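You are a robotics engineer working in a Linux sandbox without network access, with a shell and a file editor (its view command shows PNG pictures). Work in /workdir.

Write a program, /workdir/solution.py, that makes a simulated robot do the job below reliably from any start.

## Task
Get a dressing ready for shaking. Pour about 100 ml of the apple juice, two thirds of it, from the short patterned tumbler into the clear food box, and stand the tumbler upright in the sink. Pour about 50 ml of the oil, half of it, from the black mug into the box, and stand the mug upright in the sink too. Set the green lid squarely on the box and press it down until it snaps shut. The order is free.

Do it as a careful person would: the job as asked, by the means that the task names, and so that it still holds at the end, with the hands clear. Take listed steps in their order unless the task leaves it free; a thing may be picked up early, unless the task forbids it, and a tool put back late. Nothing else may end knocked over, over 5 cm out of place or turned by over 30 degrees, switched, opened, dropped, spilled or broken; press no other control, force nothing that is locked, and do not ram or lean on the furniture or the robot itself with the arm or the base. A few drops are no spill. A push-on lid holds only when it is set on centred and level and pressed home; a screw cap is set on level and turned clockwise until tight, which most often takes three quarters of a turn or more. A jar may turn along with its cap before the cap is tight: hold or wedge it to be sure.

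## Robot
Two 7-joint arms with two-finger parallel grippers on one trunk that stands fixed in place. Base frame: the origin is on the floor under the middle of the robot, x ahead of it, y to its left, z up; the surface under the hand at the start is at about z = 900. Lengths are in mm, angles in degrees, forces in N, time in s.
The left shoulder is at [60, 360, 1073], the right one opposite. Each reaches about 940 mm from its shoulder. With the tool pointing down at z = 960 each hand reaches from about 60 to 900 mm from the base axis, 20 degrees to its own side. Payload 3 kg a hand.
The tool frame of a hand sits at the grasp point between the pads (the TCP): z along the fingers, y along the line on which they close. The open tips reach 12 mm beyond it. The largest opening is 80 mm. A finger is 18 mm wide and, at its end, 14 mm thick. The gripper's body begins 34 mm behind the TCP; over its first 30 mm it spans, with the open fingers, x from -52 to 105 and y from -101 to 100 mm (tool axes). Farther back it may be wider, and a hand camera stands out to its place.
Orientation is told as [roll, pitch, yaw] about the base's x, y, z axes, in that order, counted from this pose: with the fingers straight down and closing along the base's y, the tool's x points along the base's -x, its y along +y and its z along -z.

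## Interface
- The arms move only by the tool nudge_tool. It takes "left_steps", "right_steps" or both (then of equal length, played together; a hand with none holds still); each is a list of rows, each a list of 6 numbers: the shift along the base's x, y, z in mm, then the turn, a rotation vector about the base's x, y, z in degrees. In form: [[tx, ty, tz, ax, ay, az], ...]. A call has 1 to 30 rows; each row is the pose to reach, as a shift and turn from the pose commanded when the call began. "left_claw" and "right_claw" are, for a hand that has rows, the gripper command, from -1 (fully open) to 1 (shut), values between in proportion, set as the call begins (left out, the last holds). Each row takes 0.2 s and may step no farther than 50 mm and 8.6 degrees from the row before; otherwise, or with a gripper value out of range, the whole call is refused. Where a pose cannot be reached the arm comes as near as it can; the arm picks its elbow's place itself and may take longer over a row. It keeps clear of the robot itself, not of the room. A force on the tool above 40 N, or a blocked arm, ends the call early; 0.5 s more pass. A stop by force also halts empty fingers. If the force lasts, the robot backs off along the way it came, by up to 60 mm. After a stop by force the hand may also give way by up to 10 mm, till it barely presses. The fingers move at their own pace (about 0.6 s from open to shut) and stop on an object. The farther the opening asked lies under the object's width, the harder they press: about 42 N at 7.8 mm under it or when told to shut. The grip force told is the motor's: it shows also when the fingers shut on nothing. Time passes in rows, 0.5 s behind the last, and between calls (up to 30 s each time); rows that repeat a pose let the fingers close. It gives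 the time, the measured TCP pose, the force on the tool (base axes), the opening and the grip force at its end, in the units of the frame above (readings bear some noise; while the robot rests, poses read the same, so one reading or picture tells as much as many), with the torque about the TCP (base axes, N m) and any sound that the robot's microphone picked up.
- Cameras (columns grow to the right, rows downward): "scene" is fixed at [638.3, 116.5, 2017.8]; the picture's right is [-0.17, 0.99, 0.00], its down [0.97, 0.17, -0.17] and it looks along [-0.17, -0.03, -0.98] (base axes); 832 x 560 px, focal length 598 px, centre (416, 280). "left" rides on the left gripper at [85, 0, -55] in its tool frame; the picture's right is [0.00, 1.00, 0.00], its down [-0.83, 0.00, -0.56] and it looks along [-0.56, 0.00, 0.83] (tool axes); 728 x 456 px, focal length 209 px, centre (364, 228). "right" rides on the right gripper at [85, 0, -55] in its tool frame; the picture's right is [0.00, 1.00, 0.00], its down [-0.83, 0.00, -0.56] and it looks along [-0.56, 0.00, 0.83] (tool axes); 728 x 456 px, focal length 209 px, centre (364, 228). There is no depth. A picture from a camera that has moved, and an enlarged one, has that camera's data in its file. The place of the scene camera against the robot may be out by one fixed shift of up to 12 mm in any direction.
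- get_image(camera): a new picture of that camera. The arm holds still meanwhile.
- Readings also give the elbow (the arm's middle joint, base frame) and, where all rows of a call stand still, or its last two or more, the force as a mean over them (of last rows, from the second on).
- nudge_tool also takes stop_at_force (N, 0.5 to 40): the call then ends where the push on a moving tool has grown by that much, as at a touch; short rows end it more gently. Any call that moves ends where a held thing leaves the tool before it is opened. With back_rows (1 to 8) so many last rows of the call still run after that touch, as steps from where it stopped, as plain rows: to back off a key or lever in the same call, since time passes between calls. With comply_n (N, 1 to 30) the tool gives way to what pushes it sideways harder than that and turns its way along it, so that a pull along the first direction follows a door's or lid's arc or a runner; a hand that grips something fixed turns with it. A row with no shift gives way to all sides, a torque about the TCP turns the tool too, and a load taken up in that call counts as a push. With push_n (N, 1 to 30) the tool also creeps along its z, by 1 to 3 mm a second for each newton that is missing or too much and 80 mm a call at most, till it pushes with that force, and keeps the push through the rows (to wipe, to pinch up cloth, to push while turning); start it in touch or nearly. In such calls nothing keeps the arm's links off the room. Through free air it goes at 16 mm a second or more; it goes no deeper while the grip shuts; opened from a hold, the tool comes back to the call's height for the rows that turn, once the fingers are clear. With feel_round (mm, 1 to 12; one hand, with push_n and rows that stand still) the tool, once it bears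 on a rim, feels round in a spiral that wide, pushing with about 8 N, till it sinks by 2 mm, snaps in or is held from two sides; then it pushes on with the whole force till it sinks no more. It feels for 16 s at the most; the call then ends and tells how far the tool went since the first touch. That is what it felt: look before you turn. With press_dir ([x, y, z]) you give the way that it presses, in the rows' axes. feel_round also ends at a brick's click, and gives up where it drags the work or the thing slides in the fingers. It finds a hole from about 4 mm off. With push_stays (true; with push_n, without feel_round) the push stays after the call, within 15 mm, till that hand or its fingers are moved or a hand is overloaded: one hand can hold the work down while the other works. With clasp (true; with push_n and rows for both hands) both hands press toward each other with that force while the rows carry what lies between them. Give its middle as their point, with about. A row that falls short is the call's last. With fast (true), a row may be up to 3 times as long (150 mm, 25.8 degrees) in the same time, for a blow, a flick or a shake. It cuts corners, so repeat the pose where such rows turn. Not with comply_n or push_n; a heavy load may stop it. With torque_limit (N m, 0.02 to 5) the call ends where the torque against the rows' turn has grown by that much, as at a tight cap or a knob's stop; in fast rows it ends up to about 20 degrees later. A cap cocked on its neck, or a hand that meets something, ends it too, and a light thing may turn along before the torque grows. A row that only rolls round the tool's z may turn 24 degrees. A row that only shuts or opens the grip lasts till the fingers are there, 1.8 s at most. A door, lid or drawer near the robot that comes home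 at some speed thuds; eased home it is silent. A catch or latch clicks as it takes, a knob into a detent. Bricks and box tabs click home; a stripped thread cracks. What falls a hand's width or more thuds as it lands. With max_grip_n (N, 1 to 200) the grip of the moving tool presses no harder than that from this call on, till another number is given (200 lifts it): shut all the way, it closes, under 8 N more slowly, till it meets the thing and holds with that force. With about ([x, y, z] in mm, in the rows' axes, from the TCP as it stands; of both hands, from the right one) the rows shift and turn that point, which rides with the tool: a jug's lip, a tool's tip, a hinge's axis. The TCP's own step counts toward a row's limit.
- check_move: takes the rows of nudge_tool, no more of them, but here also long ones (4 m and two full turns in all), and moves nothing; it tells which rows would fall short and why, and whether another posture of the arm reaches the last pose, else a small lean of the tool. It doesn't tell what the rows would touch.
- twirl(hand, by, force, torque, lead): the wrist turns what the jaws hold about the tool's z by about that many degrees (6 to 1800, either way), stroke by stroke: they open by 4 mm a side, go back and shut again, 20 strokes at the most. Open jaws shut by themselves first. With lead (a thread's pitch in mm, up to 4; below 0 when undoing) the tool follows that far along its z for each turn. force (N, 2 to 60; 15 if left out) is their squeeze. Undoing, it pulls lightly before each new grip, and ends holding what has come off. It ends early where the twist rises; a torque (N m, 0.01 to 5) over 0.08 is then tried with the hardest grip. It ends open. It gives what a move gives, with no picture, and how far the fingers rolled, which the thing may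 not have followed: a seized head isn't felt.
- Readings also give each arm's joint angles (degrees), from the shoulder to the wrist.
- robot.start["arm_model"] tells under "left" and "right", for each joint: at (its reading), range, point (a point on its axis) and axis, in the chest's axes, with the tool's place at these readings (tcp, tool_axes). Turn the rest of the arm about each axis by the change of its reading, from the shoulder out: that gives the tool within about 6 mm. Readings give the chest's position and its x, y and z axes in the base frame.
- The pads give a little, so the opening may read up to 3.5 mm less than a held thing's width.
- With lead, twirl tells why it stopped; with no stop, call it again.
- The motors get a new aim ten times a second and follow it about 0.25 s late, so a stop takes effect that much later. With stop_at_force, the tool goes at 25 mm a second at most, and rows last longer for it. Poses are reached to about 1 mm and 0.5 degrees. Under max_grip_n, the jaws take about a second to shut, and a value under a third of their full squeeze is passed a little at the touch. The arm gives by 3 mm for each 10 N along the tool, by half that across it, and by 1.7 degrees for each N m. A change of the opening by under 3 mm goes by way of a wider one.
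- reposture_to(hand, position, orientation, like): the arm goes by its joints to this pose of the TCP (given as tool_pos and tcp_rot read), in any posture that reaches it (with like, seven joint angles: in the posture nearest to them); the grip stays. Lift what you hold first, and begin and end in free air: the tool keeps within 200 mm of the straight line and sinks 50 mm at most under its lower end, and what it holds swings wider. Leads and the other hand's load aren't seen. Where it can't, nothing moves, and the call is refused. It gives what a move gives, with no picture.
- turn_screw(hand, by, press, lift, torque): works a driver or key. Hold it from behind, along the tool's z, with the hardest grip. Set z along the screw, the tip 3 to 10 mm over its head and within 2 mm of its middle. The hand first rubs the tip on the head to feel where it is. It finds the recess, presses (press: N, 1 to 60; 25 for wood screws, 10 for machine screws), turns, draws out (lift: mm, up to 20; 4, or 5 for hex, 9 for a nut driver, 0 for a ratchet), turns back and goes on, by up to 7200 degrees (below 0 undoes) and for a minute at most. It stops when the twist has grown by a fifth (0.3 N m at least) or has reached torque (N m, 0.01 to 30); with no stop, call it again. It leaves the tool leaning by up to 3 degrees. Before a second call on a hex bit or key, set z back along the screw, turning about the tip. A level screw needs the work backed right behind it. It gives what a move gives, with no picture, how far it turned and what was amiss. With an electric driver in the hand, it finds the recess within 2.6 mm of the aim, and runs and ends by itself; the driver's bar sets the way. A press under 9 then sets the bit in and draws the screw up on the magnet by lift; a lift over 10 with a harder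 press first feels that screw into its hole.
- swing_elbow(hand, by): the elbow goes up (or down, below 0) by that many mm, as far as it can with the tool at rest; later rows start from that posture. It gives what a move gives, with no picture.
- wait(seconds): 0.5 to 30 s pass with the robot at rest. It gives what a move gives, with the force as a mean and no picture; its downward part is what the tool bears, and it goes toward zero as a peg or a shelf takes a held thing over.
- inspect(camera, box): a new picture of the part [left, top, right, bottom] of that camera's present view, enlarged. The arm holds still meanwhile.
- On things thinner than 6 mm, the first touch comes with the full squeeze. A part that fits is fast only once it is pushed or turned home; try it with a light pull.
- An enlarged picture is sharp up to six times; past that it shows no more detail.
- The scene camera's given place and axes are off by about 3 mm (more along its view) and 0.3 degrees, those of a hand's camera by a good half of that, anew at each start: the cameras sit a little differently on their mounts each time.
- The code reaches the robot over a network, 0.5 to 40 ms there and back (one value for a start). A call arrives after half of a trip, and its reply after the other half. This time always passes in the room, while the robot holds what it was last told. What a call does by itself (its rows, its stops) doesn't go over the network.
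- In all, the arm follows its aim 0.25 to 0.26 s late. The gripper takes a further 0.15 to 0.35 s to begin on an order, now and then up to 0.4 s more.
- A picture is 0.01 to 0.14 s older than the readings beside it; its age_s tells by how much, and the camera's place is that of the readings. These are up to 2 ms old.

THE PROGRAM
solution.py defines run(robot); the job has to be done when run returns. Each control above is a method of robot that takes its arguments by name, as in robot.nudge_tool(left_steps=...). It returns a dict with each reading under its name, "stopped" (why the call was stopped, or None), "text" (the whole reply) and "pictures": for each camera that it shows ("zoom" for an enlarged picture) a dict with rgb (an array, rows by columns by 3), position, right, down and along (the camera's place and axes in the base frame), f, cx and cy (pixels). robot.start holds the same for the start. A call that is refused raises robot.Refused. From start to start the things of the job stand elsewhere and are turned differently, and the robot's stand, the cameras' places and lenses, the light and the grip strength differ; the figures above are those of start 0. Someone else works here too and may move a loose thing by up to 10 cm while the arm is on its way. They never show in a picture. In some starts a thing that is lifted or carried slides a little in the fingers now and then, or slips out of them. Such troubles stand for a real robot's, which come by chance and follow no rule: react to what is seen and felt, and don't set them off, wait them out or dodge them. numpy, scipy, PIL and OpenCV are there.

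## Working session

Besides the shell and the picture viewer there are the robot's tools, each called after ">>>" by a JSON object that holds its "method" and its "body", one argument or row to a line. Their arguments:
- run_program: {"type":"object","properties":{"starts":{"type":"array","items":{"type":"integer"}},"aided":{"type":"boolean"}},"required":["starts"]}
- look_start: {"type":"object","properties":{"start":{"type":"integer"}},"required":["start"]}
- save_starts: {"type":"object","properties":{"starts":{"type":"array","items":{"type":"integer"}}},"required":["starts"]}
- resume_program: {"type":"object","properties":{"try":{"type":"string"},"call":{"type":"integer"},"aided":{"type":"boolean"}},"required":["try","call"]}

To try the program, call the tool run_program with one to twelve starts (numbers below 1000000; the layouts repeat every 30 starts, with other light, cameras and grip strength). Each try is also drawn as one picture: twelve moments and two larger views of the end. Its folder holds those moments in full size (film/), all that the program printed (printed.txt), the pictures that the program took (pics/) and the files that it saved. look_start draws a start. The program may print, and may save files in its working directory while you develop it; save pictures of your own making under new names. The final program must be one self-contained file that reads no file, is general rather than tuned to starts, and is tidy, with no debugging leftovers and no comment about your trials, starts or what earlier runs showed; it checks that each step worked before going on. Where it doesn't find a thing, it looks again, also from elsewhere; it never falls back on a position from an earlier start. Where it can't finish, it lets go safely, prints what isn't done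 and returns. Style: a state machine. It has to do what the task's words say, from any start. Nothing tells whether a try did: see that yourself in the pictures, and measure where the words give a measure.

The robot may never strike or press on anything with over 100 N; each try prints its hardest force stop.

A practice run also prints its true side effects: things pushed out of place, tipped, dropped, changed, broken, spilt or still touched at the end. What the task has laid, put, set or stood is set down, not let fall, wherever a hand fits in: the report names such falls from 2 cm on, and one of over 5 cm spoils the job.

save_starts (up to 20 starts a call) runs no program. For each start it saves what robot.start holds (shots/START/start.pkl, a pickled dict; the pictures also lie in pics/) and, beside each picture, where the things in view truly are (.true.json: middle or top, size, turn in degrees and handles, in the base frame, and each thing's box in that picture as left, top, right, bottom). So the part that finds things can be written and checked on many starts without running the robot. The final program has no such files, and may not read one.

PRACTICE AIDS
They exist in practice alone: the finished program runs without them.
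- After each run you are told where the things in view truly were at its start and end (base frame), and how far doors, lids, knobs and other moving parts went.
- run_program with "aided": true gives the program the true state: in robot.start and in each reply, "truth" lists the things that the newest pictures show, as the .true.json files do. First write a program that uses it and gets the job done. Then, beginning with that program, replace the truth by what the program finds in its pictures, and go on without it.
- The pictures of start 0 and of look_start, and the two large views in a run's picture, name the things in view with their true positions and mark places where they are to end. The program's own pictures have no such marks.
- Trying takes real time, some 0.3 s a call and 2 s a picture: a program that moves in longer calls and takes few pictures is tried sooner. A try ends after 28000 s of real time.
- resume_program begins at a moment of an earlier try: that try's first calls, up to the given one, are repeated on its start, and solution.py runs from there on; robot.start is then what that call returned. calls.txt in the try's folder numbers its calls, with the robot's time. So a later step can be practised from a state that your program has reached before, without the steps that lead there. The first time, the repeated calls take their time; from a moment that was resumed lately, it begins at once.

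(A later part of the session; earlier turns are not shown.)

```bash
cd /workdir; cat build.sh; wc -l src/*; cat src/a_geom.py
```

```text
#!/bin/bash
# build.sh MODE : dev build;  build.sh final : strips the dev lines
cd /workdir/src
if [ "$1" = final ]; then cat a_geom.py b_vision.py c_plan.py d_job.py | grep -v '# DEV$' > ../solution.py
else (cat a_geom.py b_vision.py c_plan.py; echo "MODE='$1'"; cat dbg.py d_job.py) > ../solution.py; fi
python -m py_compile ../solution.py && (python -m pyflakes ../solution.py 2>/dev/null; wc -l ../solution.py)
  165 src/a_geom.py
  190 src/b_vision.py
  566 src/c_plan.py
  492 src/d_job.py
   63 src/dbg.py
   89 src/x_aided1.py
   93 src/x_aided2.py
   88 src/x_aided3.py
 1746 total
"""Pour juice and oil into the food box, stand both cups in the sink and snap the lid on.

The left hand pinches each cup by its rim and pours by weight; the right hand sets the lid.
Everything is found with the hand cameras. Lengths are in mm, angles in degrees, forces in N.
"""
from dataclasses import dataclass

import cv2
import numpy as np
from scipy.ndimage import gaussian_filter1d
from scipy.optimize import least_squares
from scipy.spatial.transform import Rotation

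COUNTER = 900.0
SINK_FLOOR = COUNTER - 150.0
BOX_TOP = COUNTER + 61.0
LID_ON_COUNTER = COUNTER + 12.7  # heights of the lid's middle
LID_ON_RIM = BOX_TOP + 8.5
GRAMS_PER_N = 1000 / 9.81
FINGERS_DOWN = np.diag([-1.0, 1.0, -1.0])
CAMERA = np.array([85.0, 0.0, -55.0])  # in the tool frame
UP = np.array([0.0, 0.0, 1.0])


@dataclass(frozen=True)
class Cup:
    name: str
    liquid: str
    radius: float  # at the rim
    height: float
    taper: float  # lean of the wall
    depth: float  # of the pinch under the rim
    density: float  # g per ml
    dose: float  # ml to pour
    tilt: float  # at which about that much has run out
    ml_per_degree: float
    weighing: float  # seconds
    sink_side: int  # the half of the sink that it goes to


TUMBLER = Cup("tumbler", "juice", 41.0, 93.0, 5.0, 23.0, 1.04, 100.0, 70.0, 4.6, 15.0, -1)
MUG = Cup("mug", "oil", 40.0, 82.0, 0.0, 29.0, 0.92, 50.0, 71.0, 3.9, 30.0, 1)


class Trouble(Exception):
    """A step did not work."""


# ---------------------------------------------------------------------------------- geometry
# A pose is [x, y, z, yaw, lean x, lean y]: fingers down, leaned about a level axis, then yawed.

def wrap(angle, period=360.0):
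    return (angle + period / 2) % period - period / 2


def heading(angle):
    return np.array([np.cos(np.radians(angle)), np.sin(np.radians(angle)), 0.0])


def bearing(vector):
    return np.degrees(np.arctan2(vector[1], vector[0]))


def distance(first, second):
    return float(np.linalg.norm(np.subtract(first[:2], second[:2])))


def turn(rotation_vector):
    return Rotation.from_rotvec(np.radians(rotation_vector)).as_matrix()


def turn_between(start, end):
    return np.degrees(Rotation.from_matrix(end @ np.swapaxes(start, -1, -2)).as_rotvec())


def axes_of(poses):
    poses = np.asarray(poses, float)
    flat = poses.reshape(-1, 6)
    lean = np.c_[flat[:, 4:], np.zeros(len(flat))]
    axes = turn(flat[:, 3:4] * UP) @ turn(lean) @ FINGERS_DOWN
    return axes.reshape(poses.shape[:-1] + (3, 3))


def pose_of(position, axes, near_yaw):
    rotation = axes @ FINGERS_DOWN
    yaw = bearing((rotation[0, 0] + rotation[1, 1], rotation[1, 0] - rotation[0, 1]))
    lean = turn_between(np.eye(3), turn(-yaw * UP) @ rotation)
    return np.r_[position, near_yaw + wrap(yaw - near_yaw), lean[:2]]


def at_height(pose, z):
    return np.r_[pose[:2], z, pose[3:]]


def shifted(pose, shift):
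    return np.r_[pose[:3] + shift, pose[3:]]


def outline(length, width, corner, count=48):
    """Evenly spaced points and outward normals of a rounded rectangle with these half sizes."""
    angles = np.radians(np.concatenate([np.linspace(a, a + 90, 16) for a in range(0, 361, 90)])[:65])
    normals = np.c_[np.cos(angles), np.sin(angles)]
    quadrants = np.repeat([(1, 1), (-1, 1), (-1, -1), (1, -1), (1, 1)], 16, 0)[:65]
    points = quadrants * [length - corner, width - corner] + corner * normals
    way = np.r_[0, np.cumsum(np.linalg.norm(np.diff(points, axis=0), axis=1))]
    stops = (np.arange(count) + 0.5) / count * way[-1]
    return [np.stack([np.interp(stops, way, column) for column in curve.T], 1) for curve in (points, normals)]


def circle(radius, count=32):
    return outline(radius, radius, radius, count)


def beads(curve, z, radius):
    """Spheres [x, y, z, radius] along a level curve."""
    return np.c_[curve[0], np.tile([z, radius], (len(curve[0]), 1))]


@dataclass
class Place:
    """Where a thing stands: its middle and its turn (long side, or handle)."""
    xy: np.ndarray
    yaw: float = 0.0

    def point(self, along=0.0, across=0.0, z=0.0):
        return np.r_[self.xy, z] + along * heading(self.yaw) + across * heading(self.yaw + 90)

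    def frame(self, z):
        return Frame(self.point(z=z), turn(self.yaw * UP))

    def gap(self, points, half, corner):
        """Level distance of points from a rounded rectangle standing here; below 0 inside."""
        offset = points[..., :2] - self.xy
        a = np.abs(offset @ heading(self.yaw)[:2]) - half[0] + corner
        b = np.abs(offset @ heading(self.yaw + 90)[:2]) - half[1] + corner
        return np.hypot(np.maximum(a, 0), np.maximum(b, 0)) + np.minimum(np.maximum(a, b), 0) - corner


@dataclass
class Frame:
    """A position and axes in space; a @ b is b, given in a, seen from outside a."""
    origin: np.ndarray
    axes: np.ndarray

    @classmethod
    def of(cls, pose):
        return cls(pose[:3], axes_of(pose))

    def __matmul__(self, other):
        return Frame(self.origin + self.axes @ other.origin, self.axes @ other.axes)

    def inverse(self):
        return Frame(-self.origin @ self.axes, self.axes.T)

    def points(self, local):
        return self.origin + np.asarray(local, float) @ self.axes.T

    @property
    def place(self):
        return Place(self.origin[:2], bearing(self.axes[:, 0]))

    @property
    def tilt(self):
        return np.degrees(np.arccos(min(self.axes[2, 2], 1.0)))
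```

```bash
cd /workdir; cat src/c_plan.py | sed -n 1,420p
```

```text
# ---------------------------------------------------------------------------------- planning

# What each kind of thing fills: (shift along, half length, half width, corner radius, height).
SOLIDS = {
    "tumbler": [(0, 42, 42, 42, 94)],
    "mug": [(0, 41, 41, 41, 83), (55, 20, 8, 5, 78)],
    "box": [(0, 81, 45, 26, 61)],
    "lid": [(0, 88, 50, 30, 27)],
    "bottle": [(0, 30, 30, 30, 115), (0, 25, 25, 25, 134), (0, 19, 19, 19, 160), (0, 15, 15, 15, 208)],
    "glass": [(0, 43, 43, 43, 130)],
    "drainer": [(0, 170, 145, 20, 78)],
    "sink": [(185, 100, 200, 10, 380), (350, 120, 1200, 10, 400)],  # its tap, and the things along the wall
}

# The robot's own shoulders and mast: (x, y, radius, top).
COLUMNS = {"left": (60, 360, 90, 1200), "right": (60, -360, 90, 1200), "mast": (0, 0, 50, 2000)}

# Spheres [x, y, z, radius] that cover the gripper and wrist, in the tool frame.
HAND_SPHERES = np.array(
    [(0, y, z, 21) for y in np.linspace(-82, 82, 9) for z in (-54, -82)]
    + [(0, y, -105, 32) for y in (-60, -30, 0, 30, 60)]
    + [(0, y, z, 11) for y in (-20, 20) for z in (2, -22)]
    + [(-36, 0, -62, 20), (91, 8, -66, 20), (91, -8, -66, 20), (58, 0, -86, 15)]
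    + [(0, 0, z, 46) for z in (-140, -175, -210, -245)], float)


class Room:
    """The things found so far, and how near a set of spheres comes to them."""

    def __init__(self):
        self.places = {}

    def clearance(self, spheres, ignore=()):
        points, z = spheres[..., :3], spheres[..., 2]
        nearest = z - (0.0 if "counter" in ignore else COUNTER)
        if "sink" in self.places:
            inside = np.maximum(-self.places["sink"].gap(points, (165, 205), 50), 0)
            nearest = np.where(inside > 0, np.hypot(inside, np.maximum(nearest, 0)), nearest)
        for place, half, corner, top in self.solids(ignore):
            side, above = place.gap(points, half, corner), z - top
            outside = np.hypot(np.maximum(side, 0), np.maximum(above, 0))
            nearest = np.minimum(nearest, outside + np.minimum(np.maximum(side, above), 0))
        return (nearest - spheres[..., 3]).min(-1)

    def solids(self, ignore):
        for name, (x, y, radius, top) in COLUMNS.items():
            if name not in ignore:
                yield Place(np.array([x, y])), (radius, radius), radius, top
        for name, place in self.places.items():
            if name not in ignore:
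                foot = COUNTER if name == "sink" else self.foot(place)
                for along, length, width, corner, height in SOLIDS[name.split()[0]]:
                    yield Place(place.point(along)[:2], place.yaw), (length, width), corner, foot + height

    def foot(self, place):
        """The height of what a thing at this place stands on."""
        sunk = "sink" in self.places and self.places["sink"].gap(place.xy, (165, 205), 50) < 0
        return SINK_FLOOR if sunk else COUNTER

    def on_open_counter(self, place):
        return all(self.places[name].gap(place.xy, half, 50) > 0
                   for name, half in (("sink", (190, 230)), ("drainer", (160, 135))) if name in self.places)


class Kinematics:
    """Predicts the postures that an arm takes along paths, for many paths at once."""

    def __init__(self, model, chest):
        self.rest = np.radians(model["at"])
        self.limits = np.radians(model["range"])
        self.points = np.array(model["point"]) + chest
        self.axes = np.array(model["axis"]) / np.linalg.norm(model["axis"], axis=1)[:, None]
        self.tcp = np.array(model["tcp"]) + chest
        self.tool = np.array(model["tool_axes"]).T
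        self.cross = np.array([np.cross(np.eye(3), axis) for axis in self.axes])

    def forward(self, joints):
        change = (joints - self.rest)[..., None, None]
        steps = np.eye(3) + np.sin(change) * self.cross + (1 - np.cos(change)) * (self.cross @ self.cross)
        rotation, shift = np.tile(np.eye(3), (len(joints), 1, 1)), 0.0
        points, axes = [], []
        for k in range(7):
            points.append(rotation @ self.points[k] + shift)
            axes.append(rotation @ self.axes[k])
            rotation = rotation @ steps[:, k]
            shift = points[k] - rotation @ self.points[k]
        return rotation @ self.tcp + shift, rotation @ self.tool, np.stack(points, 1), np.stack(axes, 1)

    def step(self, joints, position, tool_axes):
        """The least joint motion to a pose: new joints, their ease in degrees, forearm spheres."""
        for _ in range(3):
            tcp, tool, points, axes = self.forward(joints)
            jacobian = np.concatenate([np.cross(axes, tcp[:, None] - points) / 1000, axes], 2)
            error = np.c_[(position - tcp) / 1000, np.radians(turn_between(tool, tool_axes))]
            square = jacobian.transpose(0, 2, 1) @ jacobian
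            move = jacobian @ np.linalg.solve(square + 1e-4 * np.eye(6), error[..., None])
            joints = joints + np.clip(move[..., 0], -0.4, 0.4)
        to_limit = np.degrees(np.minimum(joints - self.limits[:, 0], self.limits[:, 1] - joints)).min(1)
        to_singular = 400 * np.sqrt(np.maximum(np.linalg.eigvalsh(square)[:, 0], 0)) - 8
        ease = np.minimum(to_limit, to_singular) - 1000 * np.linalg.norm(error, axis=1)
        wrist, side = points[:, 5], axes[:, 5]
        inward = -np.sign(self.points[0, 1]) * side
        centres = [wrist + (points[:, 3] - wrist) * part for part in (0, 0.3, 0.6, 1)]
        centres += [wrist + 65 * inward, wrist + 55 * inward - 100 * axes[:, 4] * np.sign(
            np.sum(axes[:, 4] * (wrist - points[:, 3]), 1))[:, None]]
        centres = np.stack(centres, 1)
        return joints, ease, np.concatenate([centres, np.full(centres.shape[:2] + (1,), 60.0)], 2)


def rate_paths(arm, room, paths, load=None, ignore=(), joints=None, steps=8):
    """Clearance and ease of each leg of each path (a list of poses), and the joints at its end.

    load holds spheres in the tool frame for what the hand carries, one set for each path.
    """
    paths = np.asarray(paths, float)
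    count = len(paths)
    body = np.tile(HAND_SPHERES, (count, 1, 1))
    if load is not None:
        body = np.concatenate([body, np.broadcast_to(load, (count,) + np.shape(load)[-2:])], 1)
    joints = np.broadcast_to(arm.joints if joints is None else joints, (count, 7))
    clearance, ease = np.full((2, count, paths.shape[1] - 1), np.inf)
    for leg in range(paths.shape[1] - 1):
        for part in np.arange(1, steps + 1) / steps:
            poses = paths[:, leg] + part * (paths[:, leg + 1] - paths[:, leg])
            axes = axes_of(poses)
            joints, easy, forearm = arm.kinematics.step(joints, poses[:, :3], axes)
            spheres = body.copy()
            spheres[..., :3] = body[..., :3] @ axes.transpose(0, 2, 1) + poses[:, None, :3]
            clear = room.clearance(np.concatenate([spheres, forearm], 1), (*ignore, arm.name))
            clearance[:, leg] = np.minimum(clearance[:, leg], clear)
            ease[:, leg] = np.minimum(ease[:, leg], easy)
    return clearance, ease, joints


def merit(clearance, ease, wanted=25.0):
    """About 0 for a roomy path that is easy to follow; below -3 where it touches or jams."""
    tight = np.maximum(1 - clearance / wanted, 0) ** 2
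    hard = np.maximum(1 - ease / 25.0, 0) ** 2
    return -3 * (tight.max(-1) + hard.max(-1)) - 0.2 * (tight.mean(-1) + hard.mean(-1))


def passable(clearance, ease):
    """Whether a route can be taken. Its first leg leads straight up from where the hand already is."""
    return clearance[1:].min() > 2 and ease[1:].min() > -3


def routes(start, end, lift=0.0):
    """Ways from one pose to another: up, across (straight or bowed toward the robot) and down."""
    ways = []
    for z in (1025, 1065, 1110, 1160, 1215):
        first, last = at_height(start, max(z, start[2] + lift)), at_height(end, max(z, end[2]))
        for bow in (0, 110):
            middle = shifted((first + last) / 2, (-bow, 0, 0))
            ways.append([start, first, middle, last, end])
    return np.array(ways)


def length_of(paths):
    legs = np.diff(paths, axis=-2)
    return (np.linalg.norm(legs[..., :3], axis=-1) + 2 * np.linalg.norm(legs[..., 3:], axis=-1)).sum(-1)


@dataclass
class Hold:
    """A pinch on a cup's rim, told for the upright cup from the middle of the rim."""
    cup: Cup
    side: float  # bearing of the pinch
    tcp: np.ndarray
    axes: np.ndarray
    handle: float

    @classmethod
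    def pinch(cls, cup, place, side, sense, lean):
        out = heading(side)
        closing = sense * out
        axes = np.c_[np.cross(closing, -UP), closing, -UP]
        axes = turn(np.cross(UP, out) * cup.taper) @ axes @ turn([0, lean, 0])
        depth = min(cup.depth, 29 - 0.35 * lean)  # a leaning gripper comes nearer to the rim
        wall = cup.radius - 2 - depth * np.tan(np.radians(cup.taper))
        return cls(cup, side, wall * out - depth * UP, axes, place.yaw)

    def spheres(self):
        cup = self.cup
        foot = cup.radius - cup.height * np.tan(np.radians(cup.taper))
        spheres = [beads(circle(foot - 6, 12), 6 - cup.height, 6), beads(circle(cup.radius - 8, 12), -8, 9),
                   [(0, 0, -cup.height / 2, cup.radius - 2)]]
        if cup is MUG:
            spheres.append([np.r_[heading(self.handle) * 60 - z * UP, 15] for z in (22, 52)])
        spheres = np.vstack(spheres)
        spheres[:, :3] = (spheres[:, :3] - self.tcp) @ self.axes
        return spheres

    def standing(self, arm, xy, foot, spin=0.0):
        """The pose of the tool when the cup stands at xy."""
        rotation = turn(spin * UP)
        return arm.pose_for(np.r_[xy, foot + self.cup.height] + rotation @ self.tcp, rotation @ self.axes)

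    def righted(self, pose):
        """The pose turned so that the cup is upright."""
        spin = pose_of(pose[:3], axes_of(pose) @ self.axes.T @ FINGERS_DOWN, 0)[3]
        return pose_of(pose[:3], turn(spin * UP) @ self.axes, pose[3])

    def viewing(self, arm, xy, z, spin):
        """A pose at height z, with the cup upright, from which the camera sees a box at xy beside the cup."""
        axes = turn(spin * UP) @ self.axes
        camera, sight = axes @ CAMERA, axes @ [-0.12, 0.2 * np.sign(self.tcp @ self.axes[:, 1]), 1]
        way = (BOX_TOP - z - camera[2]) / sight[2]
        return arm.pose_for(np.r_[xy, BOX_TOP] - camera - way * sight, axes)


@dataclass
class Pour:
    """Tipping a held cup along the box, so that all that runs down its wall lands in the box too."""
    hold: Hold
    box: Place
    toward: float  # bearing of the stream
    lip_aside: float  # of the lip from the point opposite the pinch

    READY, STEEPEST = 25.0, 78.0

    @property
    def spin(self):
        return self.toward - (self.hold.side + 180 + self.lip_aside)

    def poses(self, arm, tilts):
        cup, toward = self.hold.cup, heading(self.toward)
        from_lip = turn(self.spin * UP) @ self.hold.tcp - cup.radius * toward
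        poses = []
        for tilt in (self.READY, *tilts):
            tip = turn(np.cross(UP, toward) * tilt)
            height = BOX_TOP + 26 + cup.height * np.cos(np.radians(min(tilt + cup.taper, 76)))
            position = self.box.point(z=height) + 28 * toward + tip @ from_lip
            axes = tip @ turn(self.spin * UP) @ self.hold.axes
            poses.append(pose_of(position, axes, poses[-1][3]) if poses else arm.pose_for(position, axes))
        return np.array(poses[1:])


def pour_options(hold, box):
    options = []
    for toward in box.yaw + np.array([0, 180, -18, 18, 162, 198]):
        for aside in (-45, 45):
            if hold.cup is not MUG or abs(wrap(hold.side + 180 + aside - hold.handle)) >= 70:
                options.append(Pour(hold, box, toward, aside))
    return options


def pour_cost(pour, failed=()):
    """Tipping askew to the box counts against a pour, and more so a like one having failed."""
    alike = [other for other in failed
             if other.lip_aside == pour.lip_aside and abs(wrap(other.toward - pour.toward)) < 30]
    return abs(wrap(pour.toward - pour.box.yaw, 180)) / 60 + 1.5 * len(alike)


def plan_pinch(arm, room, cup):
    """The pinch that is clear of the neighbours and lets the arm pour afterwards."""
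    place, box = room.places[cup.name], room.places["box"]
    sides = place.yaw + np.array([-110, -90, -70, -55, 55, 70, 90, 110]) if cup is MUG else np.arange(0, 360, 5)
    holds = [Hold.pinch(cup, place, side, sense, lean)
             for side in sides for sense in (-1, 1) for lean in (0, 9, 17)]
    grips = np.array([hold.standing(arm, place.xy, room.foot(place)) for hold in holds])
    paths = [[at_height(arm.pose, 1150), at_height(grip, 1150), grip] for grip in grips]
    clearance, ease, joints = rate_paths(arm, room, paths, ignore=[cup.name], steps=12)
    scores = merit(clearance[:, 1:], ease[:, 1:], 18.0) - 0.002 * np.abs(grips[:, 5])
    scores -= [0.15 * (cup.depth + hold.tcp[2]) for hold in holds]  # a deep pinch holds best
    best = [k for k in np.argsort(-scores) if clearance[k, 1:].min() > 1 and ease[k, 1:].min() > 0][:16]
    if not best:
        raise Trouble(f"no room to take the {cup.name}")
    cases = [(k, pour) for k in best for pour in pour_options(holds[k], box)]
    paths = []
    for k, pour in cases:
        tipping = pour.poses(arm, (Pour.READY, 50, Pour.STEEPEST))
        paths.append([grips[k], at_height(grips[k], 1120), at_height(tipping[0], 1120), *tipping])
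    index = [k for k, _ in cases]
    clearance, ease, _ = rate_paths(arm, room, paths, np.array([holds[k].spheres() for k in index]),
                                    [cup.name], joints[index])
    totals = 1.5 * scores[index] + merit(clearance[:, 2:], ease[:, 2:], 18.0)
    totals -= [pour_cost(pour) for _, pour in cases]
    choice = index[np.argmax(totals)]
    log("pinch", cup.name, holds[choice].side, grips[choice], scores[choice], scores.max(), totals.max())  # DEV
    return holds[choice]


def plan_pour(arm, room, hold, failed):
    """The best way to tip the held cup over the box, and the route there."""
    cases, paths = [], []
    for pour in pour_options(hold, room.places["box"]):
        tipping = pour.poses(arm, (Pour.READY, 50, Pour.STEEPEST))
        for route in routes(arm.pose, tipping[0]):
            cases.append(pour)
            paths.append([*route, *tipping[1:]])
    paths = np.array(paths)
    clearance, ease, _ = rate_paths(arm, room, paths, hold.spheres(), [hold.cup.name], steps=10)
    clearance[:, 3:] += 15  # the cup is meant to come near the box
    scores = merit(clearance[:, 1:], ease, 35.0) - length_of(paths) / 4000
    scores -= [pour_cost(pour, failed) for pour in cases]
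    k = np.argmax(scores)
    log("pour", cases[k].toward, cases[k].lip_aside, scores[k], clearance[k], ease[k], paths[k, 2])  # DEV
    if not passable(clearance[k], ease[k]):
        raise Trouble("no way to tip the cup over the box")
    return cases[k], paths[k, 1:5]


def plan_set_down(arm, room, hold):
    """A spot in the front of the sink, off the drain and with room for the hand, and the route there."""
    sink = room.places["sink"]
    spots, paths = [], []
    for along, across in ((-65, 85), (-75, 65), (-50, 105)):
        spot = sink.point(along, across * hold.cup.sink_side)[:2]
        for spin in range(0, 360, 20):
            end = hold.standing(arm, spot, SINK_FLOOR, spin)
            above = at_height(end, COUNTER + hold.cup.height + 40)
            for route in routes(arm.pose, above, lift=25):
                spots.append(Place(spot, hold.handle + spin))
                paths.append([*route, end])
    paths = np.array(paths)
    clearance, ease, _ = rate_paths(arm, room, paths, hold.spheres(), [hold.cup.name])
    scores = merit(clearance[:, 1:], ease, 35.0) - length_of(paths) / 4000
    k = np.argmax(scores)
    log("set", spots[k], scores[k], clearance[k], ease[k], paths[k, 2], paths[k, -1])  # DEV
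    if not passable(clearance[k], ease[k]):
        raise Trouble("no way into the sink")
    return spots[k], paths[k, 1:]


def lid_spheres(held):
    local = beads(outline(78, 40, 21, 16), 0, 12)
    return np.c_[held.points(local[:, :3]), local[:, 3]]


@dataclass
class LidPinch:
    """A pinch on the raised border of one of the lid's long sides.

    The lid's x points to its tab, and a box's yaw to the end that the tab is to lie on.
    """
    side: int
    sense: int

    @property
    def held(self):
        """The lid's frame in the tool's frame, once the fingers have shut."""
        axes = FINGERS_DOWN @ turn(90 * (1 - self.sense) * UP)
        return Frame(np.array([0, -43.3 * self.side * self.sense, 17.7]), axes)

    def spheres(self):
        return lid_spheres(self.held)

    def taking(self, arm, lid):
        """The pose at which the inner finger meets the lid."""
        tool = lid @ Frame(np.array([0, 43.0 * self.side, 16.7]), turn([-4 * self.side, 0, 0]) @ self.held.axes.T)
        return arm.pose_for(tool.origin, tool.axes)

    def viewing(self, arm, box):
        """A pose from which the camera sees the box beside the held lid."""
        position = box.point(25 * self.sense, -68 * self.side, BOX_TOP + 85)
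        return arm.pose_for(position, turn(box.yaw * UP) @ self.held.axes.T)

    def laying(self, arm, box, held):
        """The pose that lays the lid on the rim a little off, its skirt outside at the near corner."""
        tool = Place(box.point(5.3, 4.0 * self.side)[:2], box.yaw).frame(LID_ON_RIM) @ held.inverse()
        return arm.pose_for(tool.origin, tool.axes)


@dataclass
class Turnover:
    """Righting a lid that lies upside down.

    The right hand offers it by the skirt; the left one pinches a corner top and bottom, and rolls it over.
    """
    side: int  # of the right tool's y, to which the lid stands out
    roll: int = 0  # 1 or -1: whether the left tool's y points up as it pinches; 0 till then

    MEETING = np.array([470.0, -70.0, 1150.0])
    OUT = 115.0  # bearing of the offered corner
    CORNER = 55.0  # its angle to the lid's long side

    @property
    def held(self):
        """The lid's frame in the right tool's frame."""
        return Frame(np.array([0, 48.0 * self.side, 8.0]), np.eye(3))

    def spheres(self):
        return lid_spheres(self.held)

    def offering(self, arm):
        axes = turn((self.OUT - self.CORNER * self.side) * UP) @ FINGERS_DOWN
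        bend = self.held.points([-55.6, 18.8 * self.side, 0])
        return arm.pose_for(self.MEETING - 19 * heading(self.OUT) - axes @ bend, axes)

    def nearing(self, arm):
        """Poses of the left hand in front of the corner."""
        position = self.MEETING + 70 * heading(self.OUT)
        return [arm.pose_for(position, axes_of([0, 0, 0, self.OUT + 90 * roll, 90 * roll, 0])) for roll in (1, -1)]

    def in_left_hand(self, right):
        """The lid's frame in the left tool's frame."""
        pinching = Frame(self.MEETING, axes_of([0, 0, 0, self.OUT + 90 * self.roll, 90 * self.roll, 0]))
        return pinching.inverse() @ Frame.of(self.offering(right)) @ self.held

    def laying(self, arm, xy):
        """Poses of the left hand at which the righted lid slopes down to the counter near xy."""
        return [arm.pose_for(np.r_[xy + shift, COUNTER + 89] - 55 * heading(toward),
                             axes_of([0, 0, 0, toward + 90 * self.roll, -56 * self.roll, 0]))
                for toward in range(-150, -29, 20) for shift in ((0, 0), (40, 0), (0, -60))]


def nudge_poses(arm, box, end, side, near_yaw):
    """Where shut fingers begin and end a push on that corner of the lid, toward the middle."""
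    diagonal = box.yaw + bearing((end, side))
    corner = box.point(76.2 * end, 40.2 * side, BOX_TOP + 7)
    poses = [arm.pose_for(corner, turn(yaw * UP) @ FINGERS_DOWN) for yaw in (diagonal, diagonal + 180)]
    pose = min(poses, key=lambda pose: abs(pose[3] - near_yaw))
    return shifted(pose, 22 * heading(diagonal)), shifted(pose, -4 * heading(diagonal))


def plan_lid(arm, room, pinches, lid=None):
    """The pinch (on the lying lid, if one is given) and the way round that leave the hand most room."""
    box = room.places["box"]
    cases = [(pinch, Place(box.xy, box.yaw + more)) for pinch in pinches for more in (0, 180)]
    paths = []
```

```bash
cd /workdir; sed -n 420,570p src/c_plan.py; cat src/dbg.py
```

```text
    paths = []
    for pinch, end in cases:
        start = pinch.taking(arm, lid) if lid else arm.pose
        laying = pinch.laying(arm, end, pinch.held)
        nudging = nudge_poses(arm, end, 1, pinch.side, laying[3])[0]
        high = [at_height(pose, BOX_TOP + 85) for pose in (start, laying, nudging)]
        paths.append([arm.pose, high[0], start, high[0], pinch.viewing(arm, end), high[1], laying, high[2], nudging])
    paths = np.array(paths)
    clearance, ease, _ = rate_paths(arm, room, paths, ignore=["lid", "box"])
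    clearance[:, 1:3] += 15  # the fingers are meant to come near the counter
    scores = merit(clearance, ease, 35.0) - length_of(paths) / 4000
    log("lidplan", scores, cases[np.argmax(scores)], clearance[np.argmax(scores)], ease[np.argmax(scores)])  # DEV
    return cases[np.argmax(scores)]


# ------------------------------------------------------------------------------------ motion

UNDER_CAMERA = [182, 60, 546, 288]  # the part of the picture to enlarge when looking straight down


class Arm:
    """One arm: keeps track of its commanded pose and moves it smoothly."""

    def __init__(self, robot, name):
        self.robot, self.name = robot, name
        self.kinematics = Kinematics(robot.start["arm_model"][name], np.array(robot.start["chest position"]))
        self.side = 1 if name == "left" else -1
        self.reply = robot.start
        self.heard_snap = False
        self.pose = self.measured()

    def read(self, key):
        return np.array(self.reply[f"{self.name}_{key}"], float)

    @property
    def joints(self):
        return np.radians(self.read("joint angles"))

    @property
    def width(self):
        return float(self.read("grip_width"))

    def pose_for(self, position, axes):
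        """The pose, with its yaw wound so that the last joint stays in its range."""
        return pose_of(position, axes, bearing(position - self.kinematics.points[0]) - 45 * self.side)

    def measured(self, near_yaw=None):
        axes = Rotation.from_euler("xyz", self.read("tcp_rot"), degrees=True).as_matrix() @ FINGERS_DOWN
        if near_yaw is None:
            return self.pose_for(self.read("tool_pos"), axes)
        return pose_of(self.read("tool_pos"), axes, near_yaw)

    def play(self, poses, opening=None, **options):
        """Runs poses as rows. Returns why the robot stopped early, or None."""
        for first in range(0, len(poses), 30):
            chunk = np.array(poses[first:first + 30])
            rows = np.c_[chunk[:, :3] - self.pose[:3], turn_between(axes_of(self.pose), axes_of(chunk))]
            arguments = {f"{self.name}_steps": rows.tolist(), **options}
            if opening is not None:
                arguments[f"{self.name}_claw"] = 1 - opening / 40
            self.reply = self.robot.nudge_tool(**arguments)
            self.heard_snap |= "snap" in self.reply["text"]
            self.pose = chunk[-1]
            reached = self.measured(self.pose[3])
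            astray = np.linalg.norm(reached[:3] - self.pose[:3]) > 6 or np.abs(reached - self.pose)[3:].max() > 3
            stopped = self.reply["stopped"]
            if not stopped and (astray or "out of reach" in self.reply["text"]):
                stopped = "fell short"
            note(self, stopped)  # DEV
            if stopped:
                self.pose = reached
                return stopped
        return None

    def rows_to(self, goals, speed, spin):
        """Rows through the goals, setting off and arriving gently. Speeds are per second."""
        keys = np.vstack([self.pose, goals])
        legs = np.diff(keys, axis=0)
        times = np.maximum(np.linalg.norm(legs[:, :3], axis=1) / speed,
                           (np.abs(legs[:, 3]) + np.linalg.norm(legs[:, 4:], axis=1)) / spin)
        clock = np.r_[0, np.cumsum(times + 1e-6)]
        count = int(np.ceil(clock[-1] / 0.2)) + 2
        pace = np.minimum(np.minimum(np.arange(1, count + 1), np.arange(count, 0, -1)) / 3, 1)
        moments = np.cumsum(pace) / pace.sum() * clock[-1]
        return np.stack([np.interp(moments, clock, column) for column in keys.T], 1)

    def move(self, goals, speed=230.0, spin=40.0, opening=None):
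        rows = self.rows_to(goals, speed, spin)
        calls = int(np.ceil(len(rows) / 26))
        for stage in np.array_split(rows, calls):
            stopped = self.play(rows if calls == 1 else self.rows_to(stage, speed, spin), opening)
            if stopped:
                raise Trouble(f"the {self.name} hand stopped on its way: {stopped}")

    def feel(self, goal, force, speed=25.0):
        """Goes slowly toward the goal. Returns whether it touched something on the way."""
        stopped = self.play(self.rows_to([goal], speed, 10.0), stop_at_force=force)
        if stopped and "force" not in stopped:
            raise Trouble(f"the {self.name} hand stopped on its way: {stopped}")
        return stopped is not None

    def grip(self, opening):
        self.play([self.pose] * 5, opening)

    def weigh(self, seconds):
        """The grams that the hand bears."""
        self.reply = self.robot.wait(seconds=seconds)
        return -self.read("mean force")[2] * GRAMS_PER_N

    def rise(self, z):
        """Goes straight up to that height, or as far as the arm reaches."""
        self.play(self.rows_to([at_height(self.pose, max(z, self.pose[2]))], 100.0, 10.0))

    def reach(self, room, goals, load=None, ignore=(), then=None, short=0.0, **options):
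        """Moves by the roomiest route to the handiest of the goals, if there is one. Returns whether.

        then is a pose that is to follow; short is how far above the goal to stop.
        """
        ways = np.concatenate([routes(self.pose, goal) for goal in goals])
        clearance, ease, _ = rate_paths(self, room, ways, load, ignore)
        lengths = length_of(ways)
        if then is not None:
            lengths += 3 * length_of(np.stack(np.broadcast_arrays(ways[:, -1], then), 1))
        best = np.argmax(merit(clearance[:, 1:], ease, 30.0) - lengths / 4000)
        log("travel", ways[best, -1], clearance[best], ease[best])  # DEV
        if not passable(clearance[best], ease[best]):
            return False
        self.move([*ways[best, 1:-1], shifted(ways[best, -1], short * UP)], **options)
        return True

    def travel(self, room, goal, load=None, ignore=(), **options):
        if not self.reach(room, [goal], load, ignore, **options):
            raise Trouble(f"no clear way for the {self.name} hand")

    def camera_over(self, point):
        """Poses at which the camera stands at the point and looks nearly straight down."""
        turns = [axes_of([0, 0, 0, yaw, 0, 20]) for yaw in range(0, 360, 30)]
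        return [self.pose_for(point - axes @ CAMERA, axes) for axes in turns]

    def picture(self, zoomed=False):
        if zoomed:
            reply = self.robot.inspect(camera=self.name, box=UNDER_CAMERA)
        else:
            reply = self.robot.get_image(camera=self.name)
        keep(self, reply)  # DEV
        return View(reply["pictures"]["zoom" if zoomed else self.name])


import pickle, sys
np.set_printoptions(precision=1, suppress=True, linewidth=200)
DEV = dict(n=0, T={}, tag='', f=open('log.txt', 'w'))
TN = {'tumbler':'patterned tumbler','mug':'mug','box':'food box','lid':'lid','sink':'sink bowl','bottle':'beer bottle','drainer':'dish drainer'}
def log(*a):
    print(*[round(float(x),2) if isinstance(x,(float,np.floating)) else x for x in a], file=DEV['f'], flush=True)
def note(arm, stopped):
    ex=[l for l in arm.reply['text'].split('\n') if not l.startswith(('left_','right_','chest','time','stopped in')) and 'joints allow' not in l and 'truth' not in l]
    if ex or (stopped and 'changed by as much' not in stopped): log('  NOTE t',arm.reply['time'],ex,stopped and stopped[:90],arm.read('tool_pos'))
def stage(job, state):
    DEV['tag']=state.__name__; log('==',state.__name__,max(job.left.reply['time'],job.right.reply['time']))
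def keep(arm, reply):
    DEV['n']+=1
    p=list(reply['pictures'].values())[0]
    pickle.dump(dict(p,truth=reply.get('truth',[]),reply={k:v for k,v in arm.reply.items() if k.startswith(('left','right','time'))}),open(f"{DEV['n']:02d}_{DEV['tag']}.pkl",'wb'))
    for x in reply.get('truth',[]):
        x=dict({'yaw':0},**x); c=np.array(x.get('centre',x.get('top')),float); n=x['name']; o=DEV['T'].get(n)
        if n=='tall glass': DEV.setdefault('G',[]).append(c); continue
        if o is not None and n not in ('lid','patterned tumbler','mug') and (np.linalg.norm(c-o['c'])>2 or abs(x['yaw']-o['yaw'])>2): log('   moved',n,o['c'],'->',c,x['yaw'],'tilt',x.get('tilt'))
        DEV['T'][n]=dict(x,c=c)
    T=DEV['T']
    if DEV['tag'] in('aim','pour','stand_in_sink') and arm.width<12:
        for n in ('patterned tumbler','mug'):
            if n in T and T[n]['c'][2]>960: log('   INHAND',n,(T[n]['c']-arm.measured()[:3])@axes_of(arm.measured()),'tilt',T[n]['tilt'])
    if 'lid' in T and 'food box' in T and distance(T['lid']['c'],T['food box']['c'])<40:
        b,l=T['food box'],T['lid']; d=l['c']-b['c']; y=arm.pose[3]*0+l['yaw']+wrap(b['yaw']-l['yaw'],180)
        log('   LID-BOX',DEV['n'],'a %.1f v %.1f z %.1f'%(d@heading(y),d@heading(y+90),l['c'][2]),'dyaw',wrap(l['yaw']-b['yaw'],180),'tilt',l['tilt'],'lidyaw',l['yaw'])
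def seen(job, name, place, score, foot):
    t=DEV['T'].get(TN.get(name)); e=''
    if name=='glass' and DEV.get('G'): e=min((place.xy-g[:2] for g in DEV['G']),key=np.linalg.norm)
    if t is not None:
        e=np.r_[place.xy-t['c'][:2]+(17*heading(t['yaw'])[:2] if name=='mug' else 0)]
        if name in('box','lid'): e=np.r_[e,wrap(place.yaw-t['yaw'],180)]
        if name=='mug': e=(e,t['yaw']%360)
        if name=='lid': e=(e,t['tilt'])
    log('   seen',DEV['n'],name,place.xy,float(place.yaw),'score',float(score),foot,'err',e)
def first_state(job):
    if 'flip' in MODE:
        job.waiting=[]; job.to_do=['snap the lid on']; A=np.array
        job.room.places={'sink':Place(A([621.,408])),'drainer':Place(A([698.,-177]),90),'box':Place(A([329.,-173]),0),'bottle 1':Place(A([576.,124])),'glass 1':Place(A([710.,125]))}
        job.leads={'lid':[A([429.,-321])]}
        return (lambda: experiment(job)) if 'exp' in MODE else job.take_lid
    if 'lid' in MODE: job.waiting=[]; job.to_do=['snap the lid on']
    if 'dry' in MODE:
        def pour(): job.left.picture(); job.tick_off(f'pour the {job.cup.liquid}'); return job.stand_in_sink
        job.pour=pour
    return job.survey
def prepare(robot):
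    if 'arm_model' not in robot.start: robot.start['arm_model']={'left': {'at': [6.71, -4.14, 3.94, 102.0, 0.33, 82.11, 10.54], 'range': [[-164.0, 164.0], [-99.0, 99.0], [-164.0, 164.0], [6.0, 174.0], [-164.0, 164.0], [-33.0, 179.0], [-209.0, 119.0]], 'point': [[60.0, 360.0, 0.0], [60.0, 360.0, 0.0], [37.3, 362.7, 315.2], [118.2, 347.5, 321.1], [503.1, 275.0, 350.3], [503.1, 275.0, 350.3], [589.7, 258.8, 243.3]], 'axis': [[0.0, 0.0, -1.0], [0.1168, 0.9932, 0.0], [0.0717, -0.0084, -0.9974], [0.1845, 0.9828, 0.005], [-0.9737, 0.1821, 0.1369], [0.1837, 0.983, -0.0008], [-0.0003, 0.0009, 1.0]], 'slides': [False, False, False, False, False, False, False], 'tcp': [589.7, 258.7, 143.3], 'tool_axes': [[-1.0, 0.0009, -0.0003], [0.0009, 1.0, -0.0009], [0.0003, -0.0009, -1.0]]}, 'right': {'at': [13.51, -10.04, 5.72, 107.25, 1.01, 82.74, 19.03], 'range': [[-164.0, 164.0], [-99.0, 99.0], [-164.0, 164.0], [6.0, 174.0], [-164.0, 164.0], [-33.0, 179.0], [-209.0, 119.0]], 'point': [[60.0, -360.0, 0.0], [60.0, -360.0, 0.0], [6.4, -372.9, 311.2], [83.1, -346.0, 325.5], [452.6, -217.1, 358.8], [452.6, -217.1, 358.8], [535.8, -188.4, 251.8]], 'axis': [[0.0, 0.0, 1.0], [-0.2337, 0.9723, 0.0], [-0.1695, -0.0407, 0.9847], [-0.3279, 0.9445, -0.0174], [0.9378, 0.3233, -0.1264], [-0.3259, 0.9454, 0.0001], [0.0, 0.0001, -1.0]], 'slides': [False, False, False, False, False, False, False], 'tcp': [535.8, -188.4, 151.8], 'tool_axes': [[-1.0, 0.0002, 0.0], [0.0002, 1.0, 0.0001], [0.0, 0.0001, -1.0]]}}
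def experiment(job):
    arm,room=job.right,job.room
    def rel(tag):
        arm.picture(); l=DEV['T']['lid']; m=arm.measured()
        log(tag,'t',arm.reply['time'],'inhand',(l['c']-m[:3])@axes_of(m),'tilt',l['tilt'],'w',arm.width,'f',float(arm.read('grip_force')),'z',m[2],arm.read('wrist_force'))
    job.take_lid(); rel('lifted')
    low=arm.pose
    for k in range(2):
        arm.weigh(3.0); rel('held')
    for k in range(5):
        arm.move([shifted(low,(40,-60,0))+[0,0,0,40,0,0]],speed=130); rel('out')
        arm.move([low],speed=130); rel('back')
    return None
```

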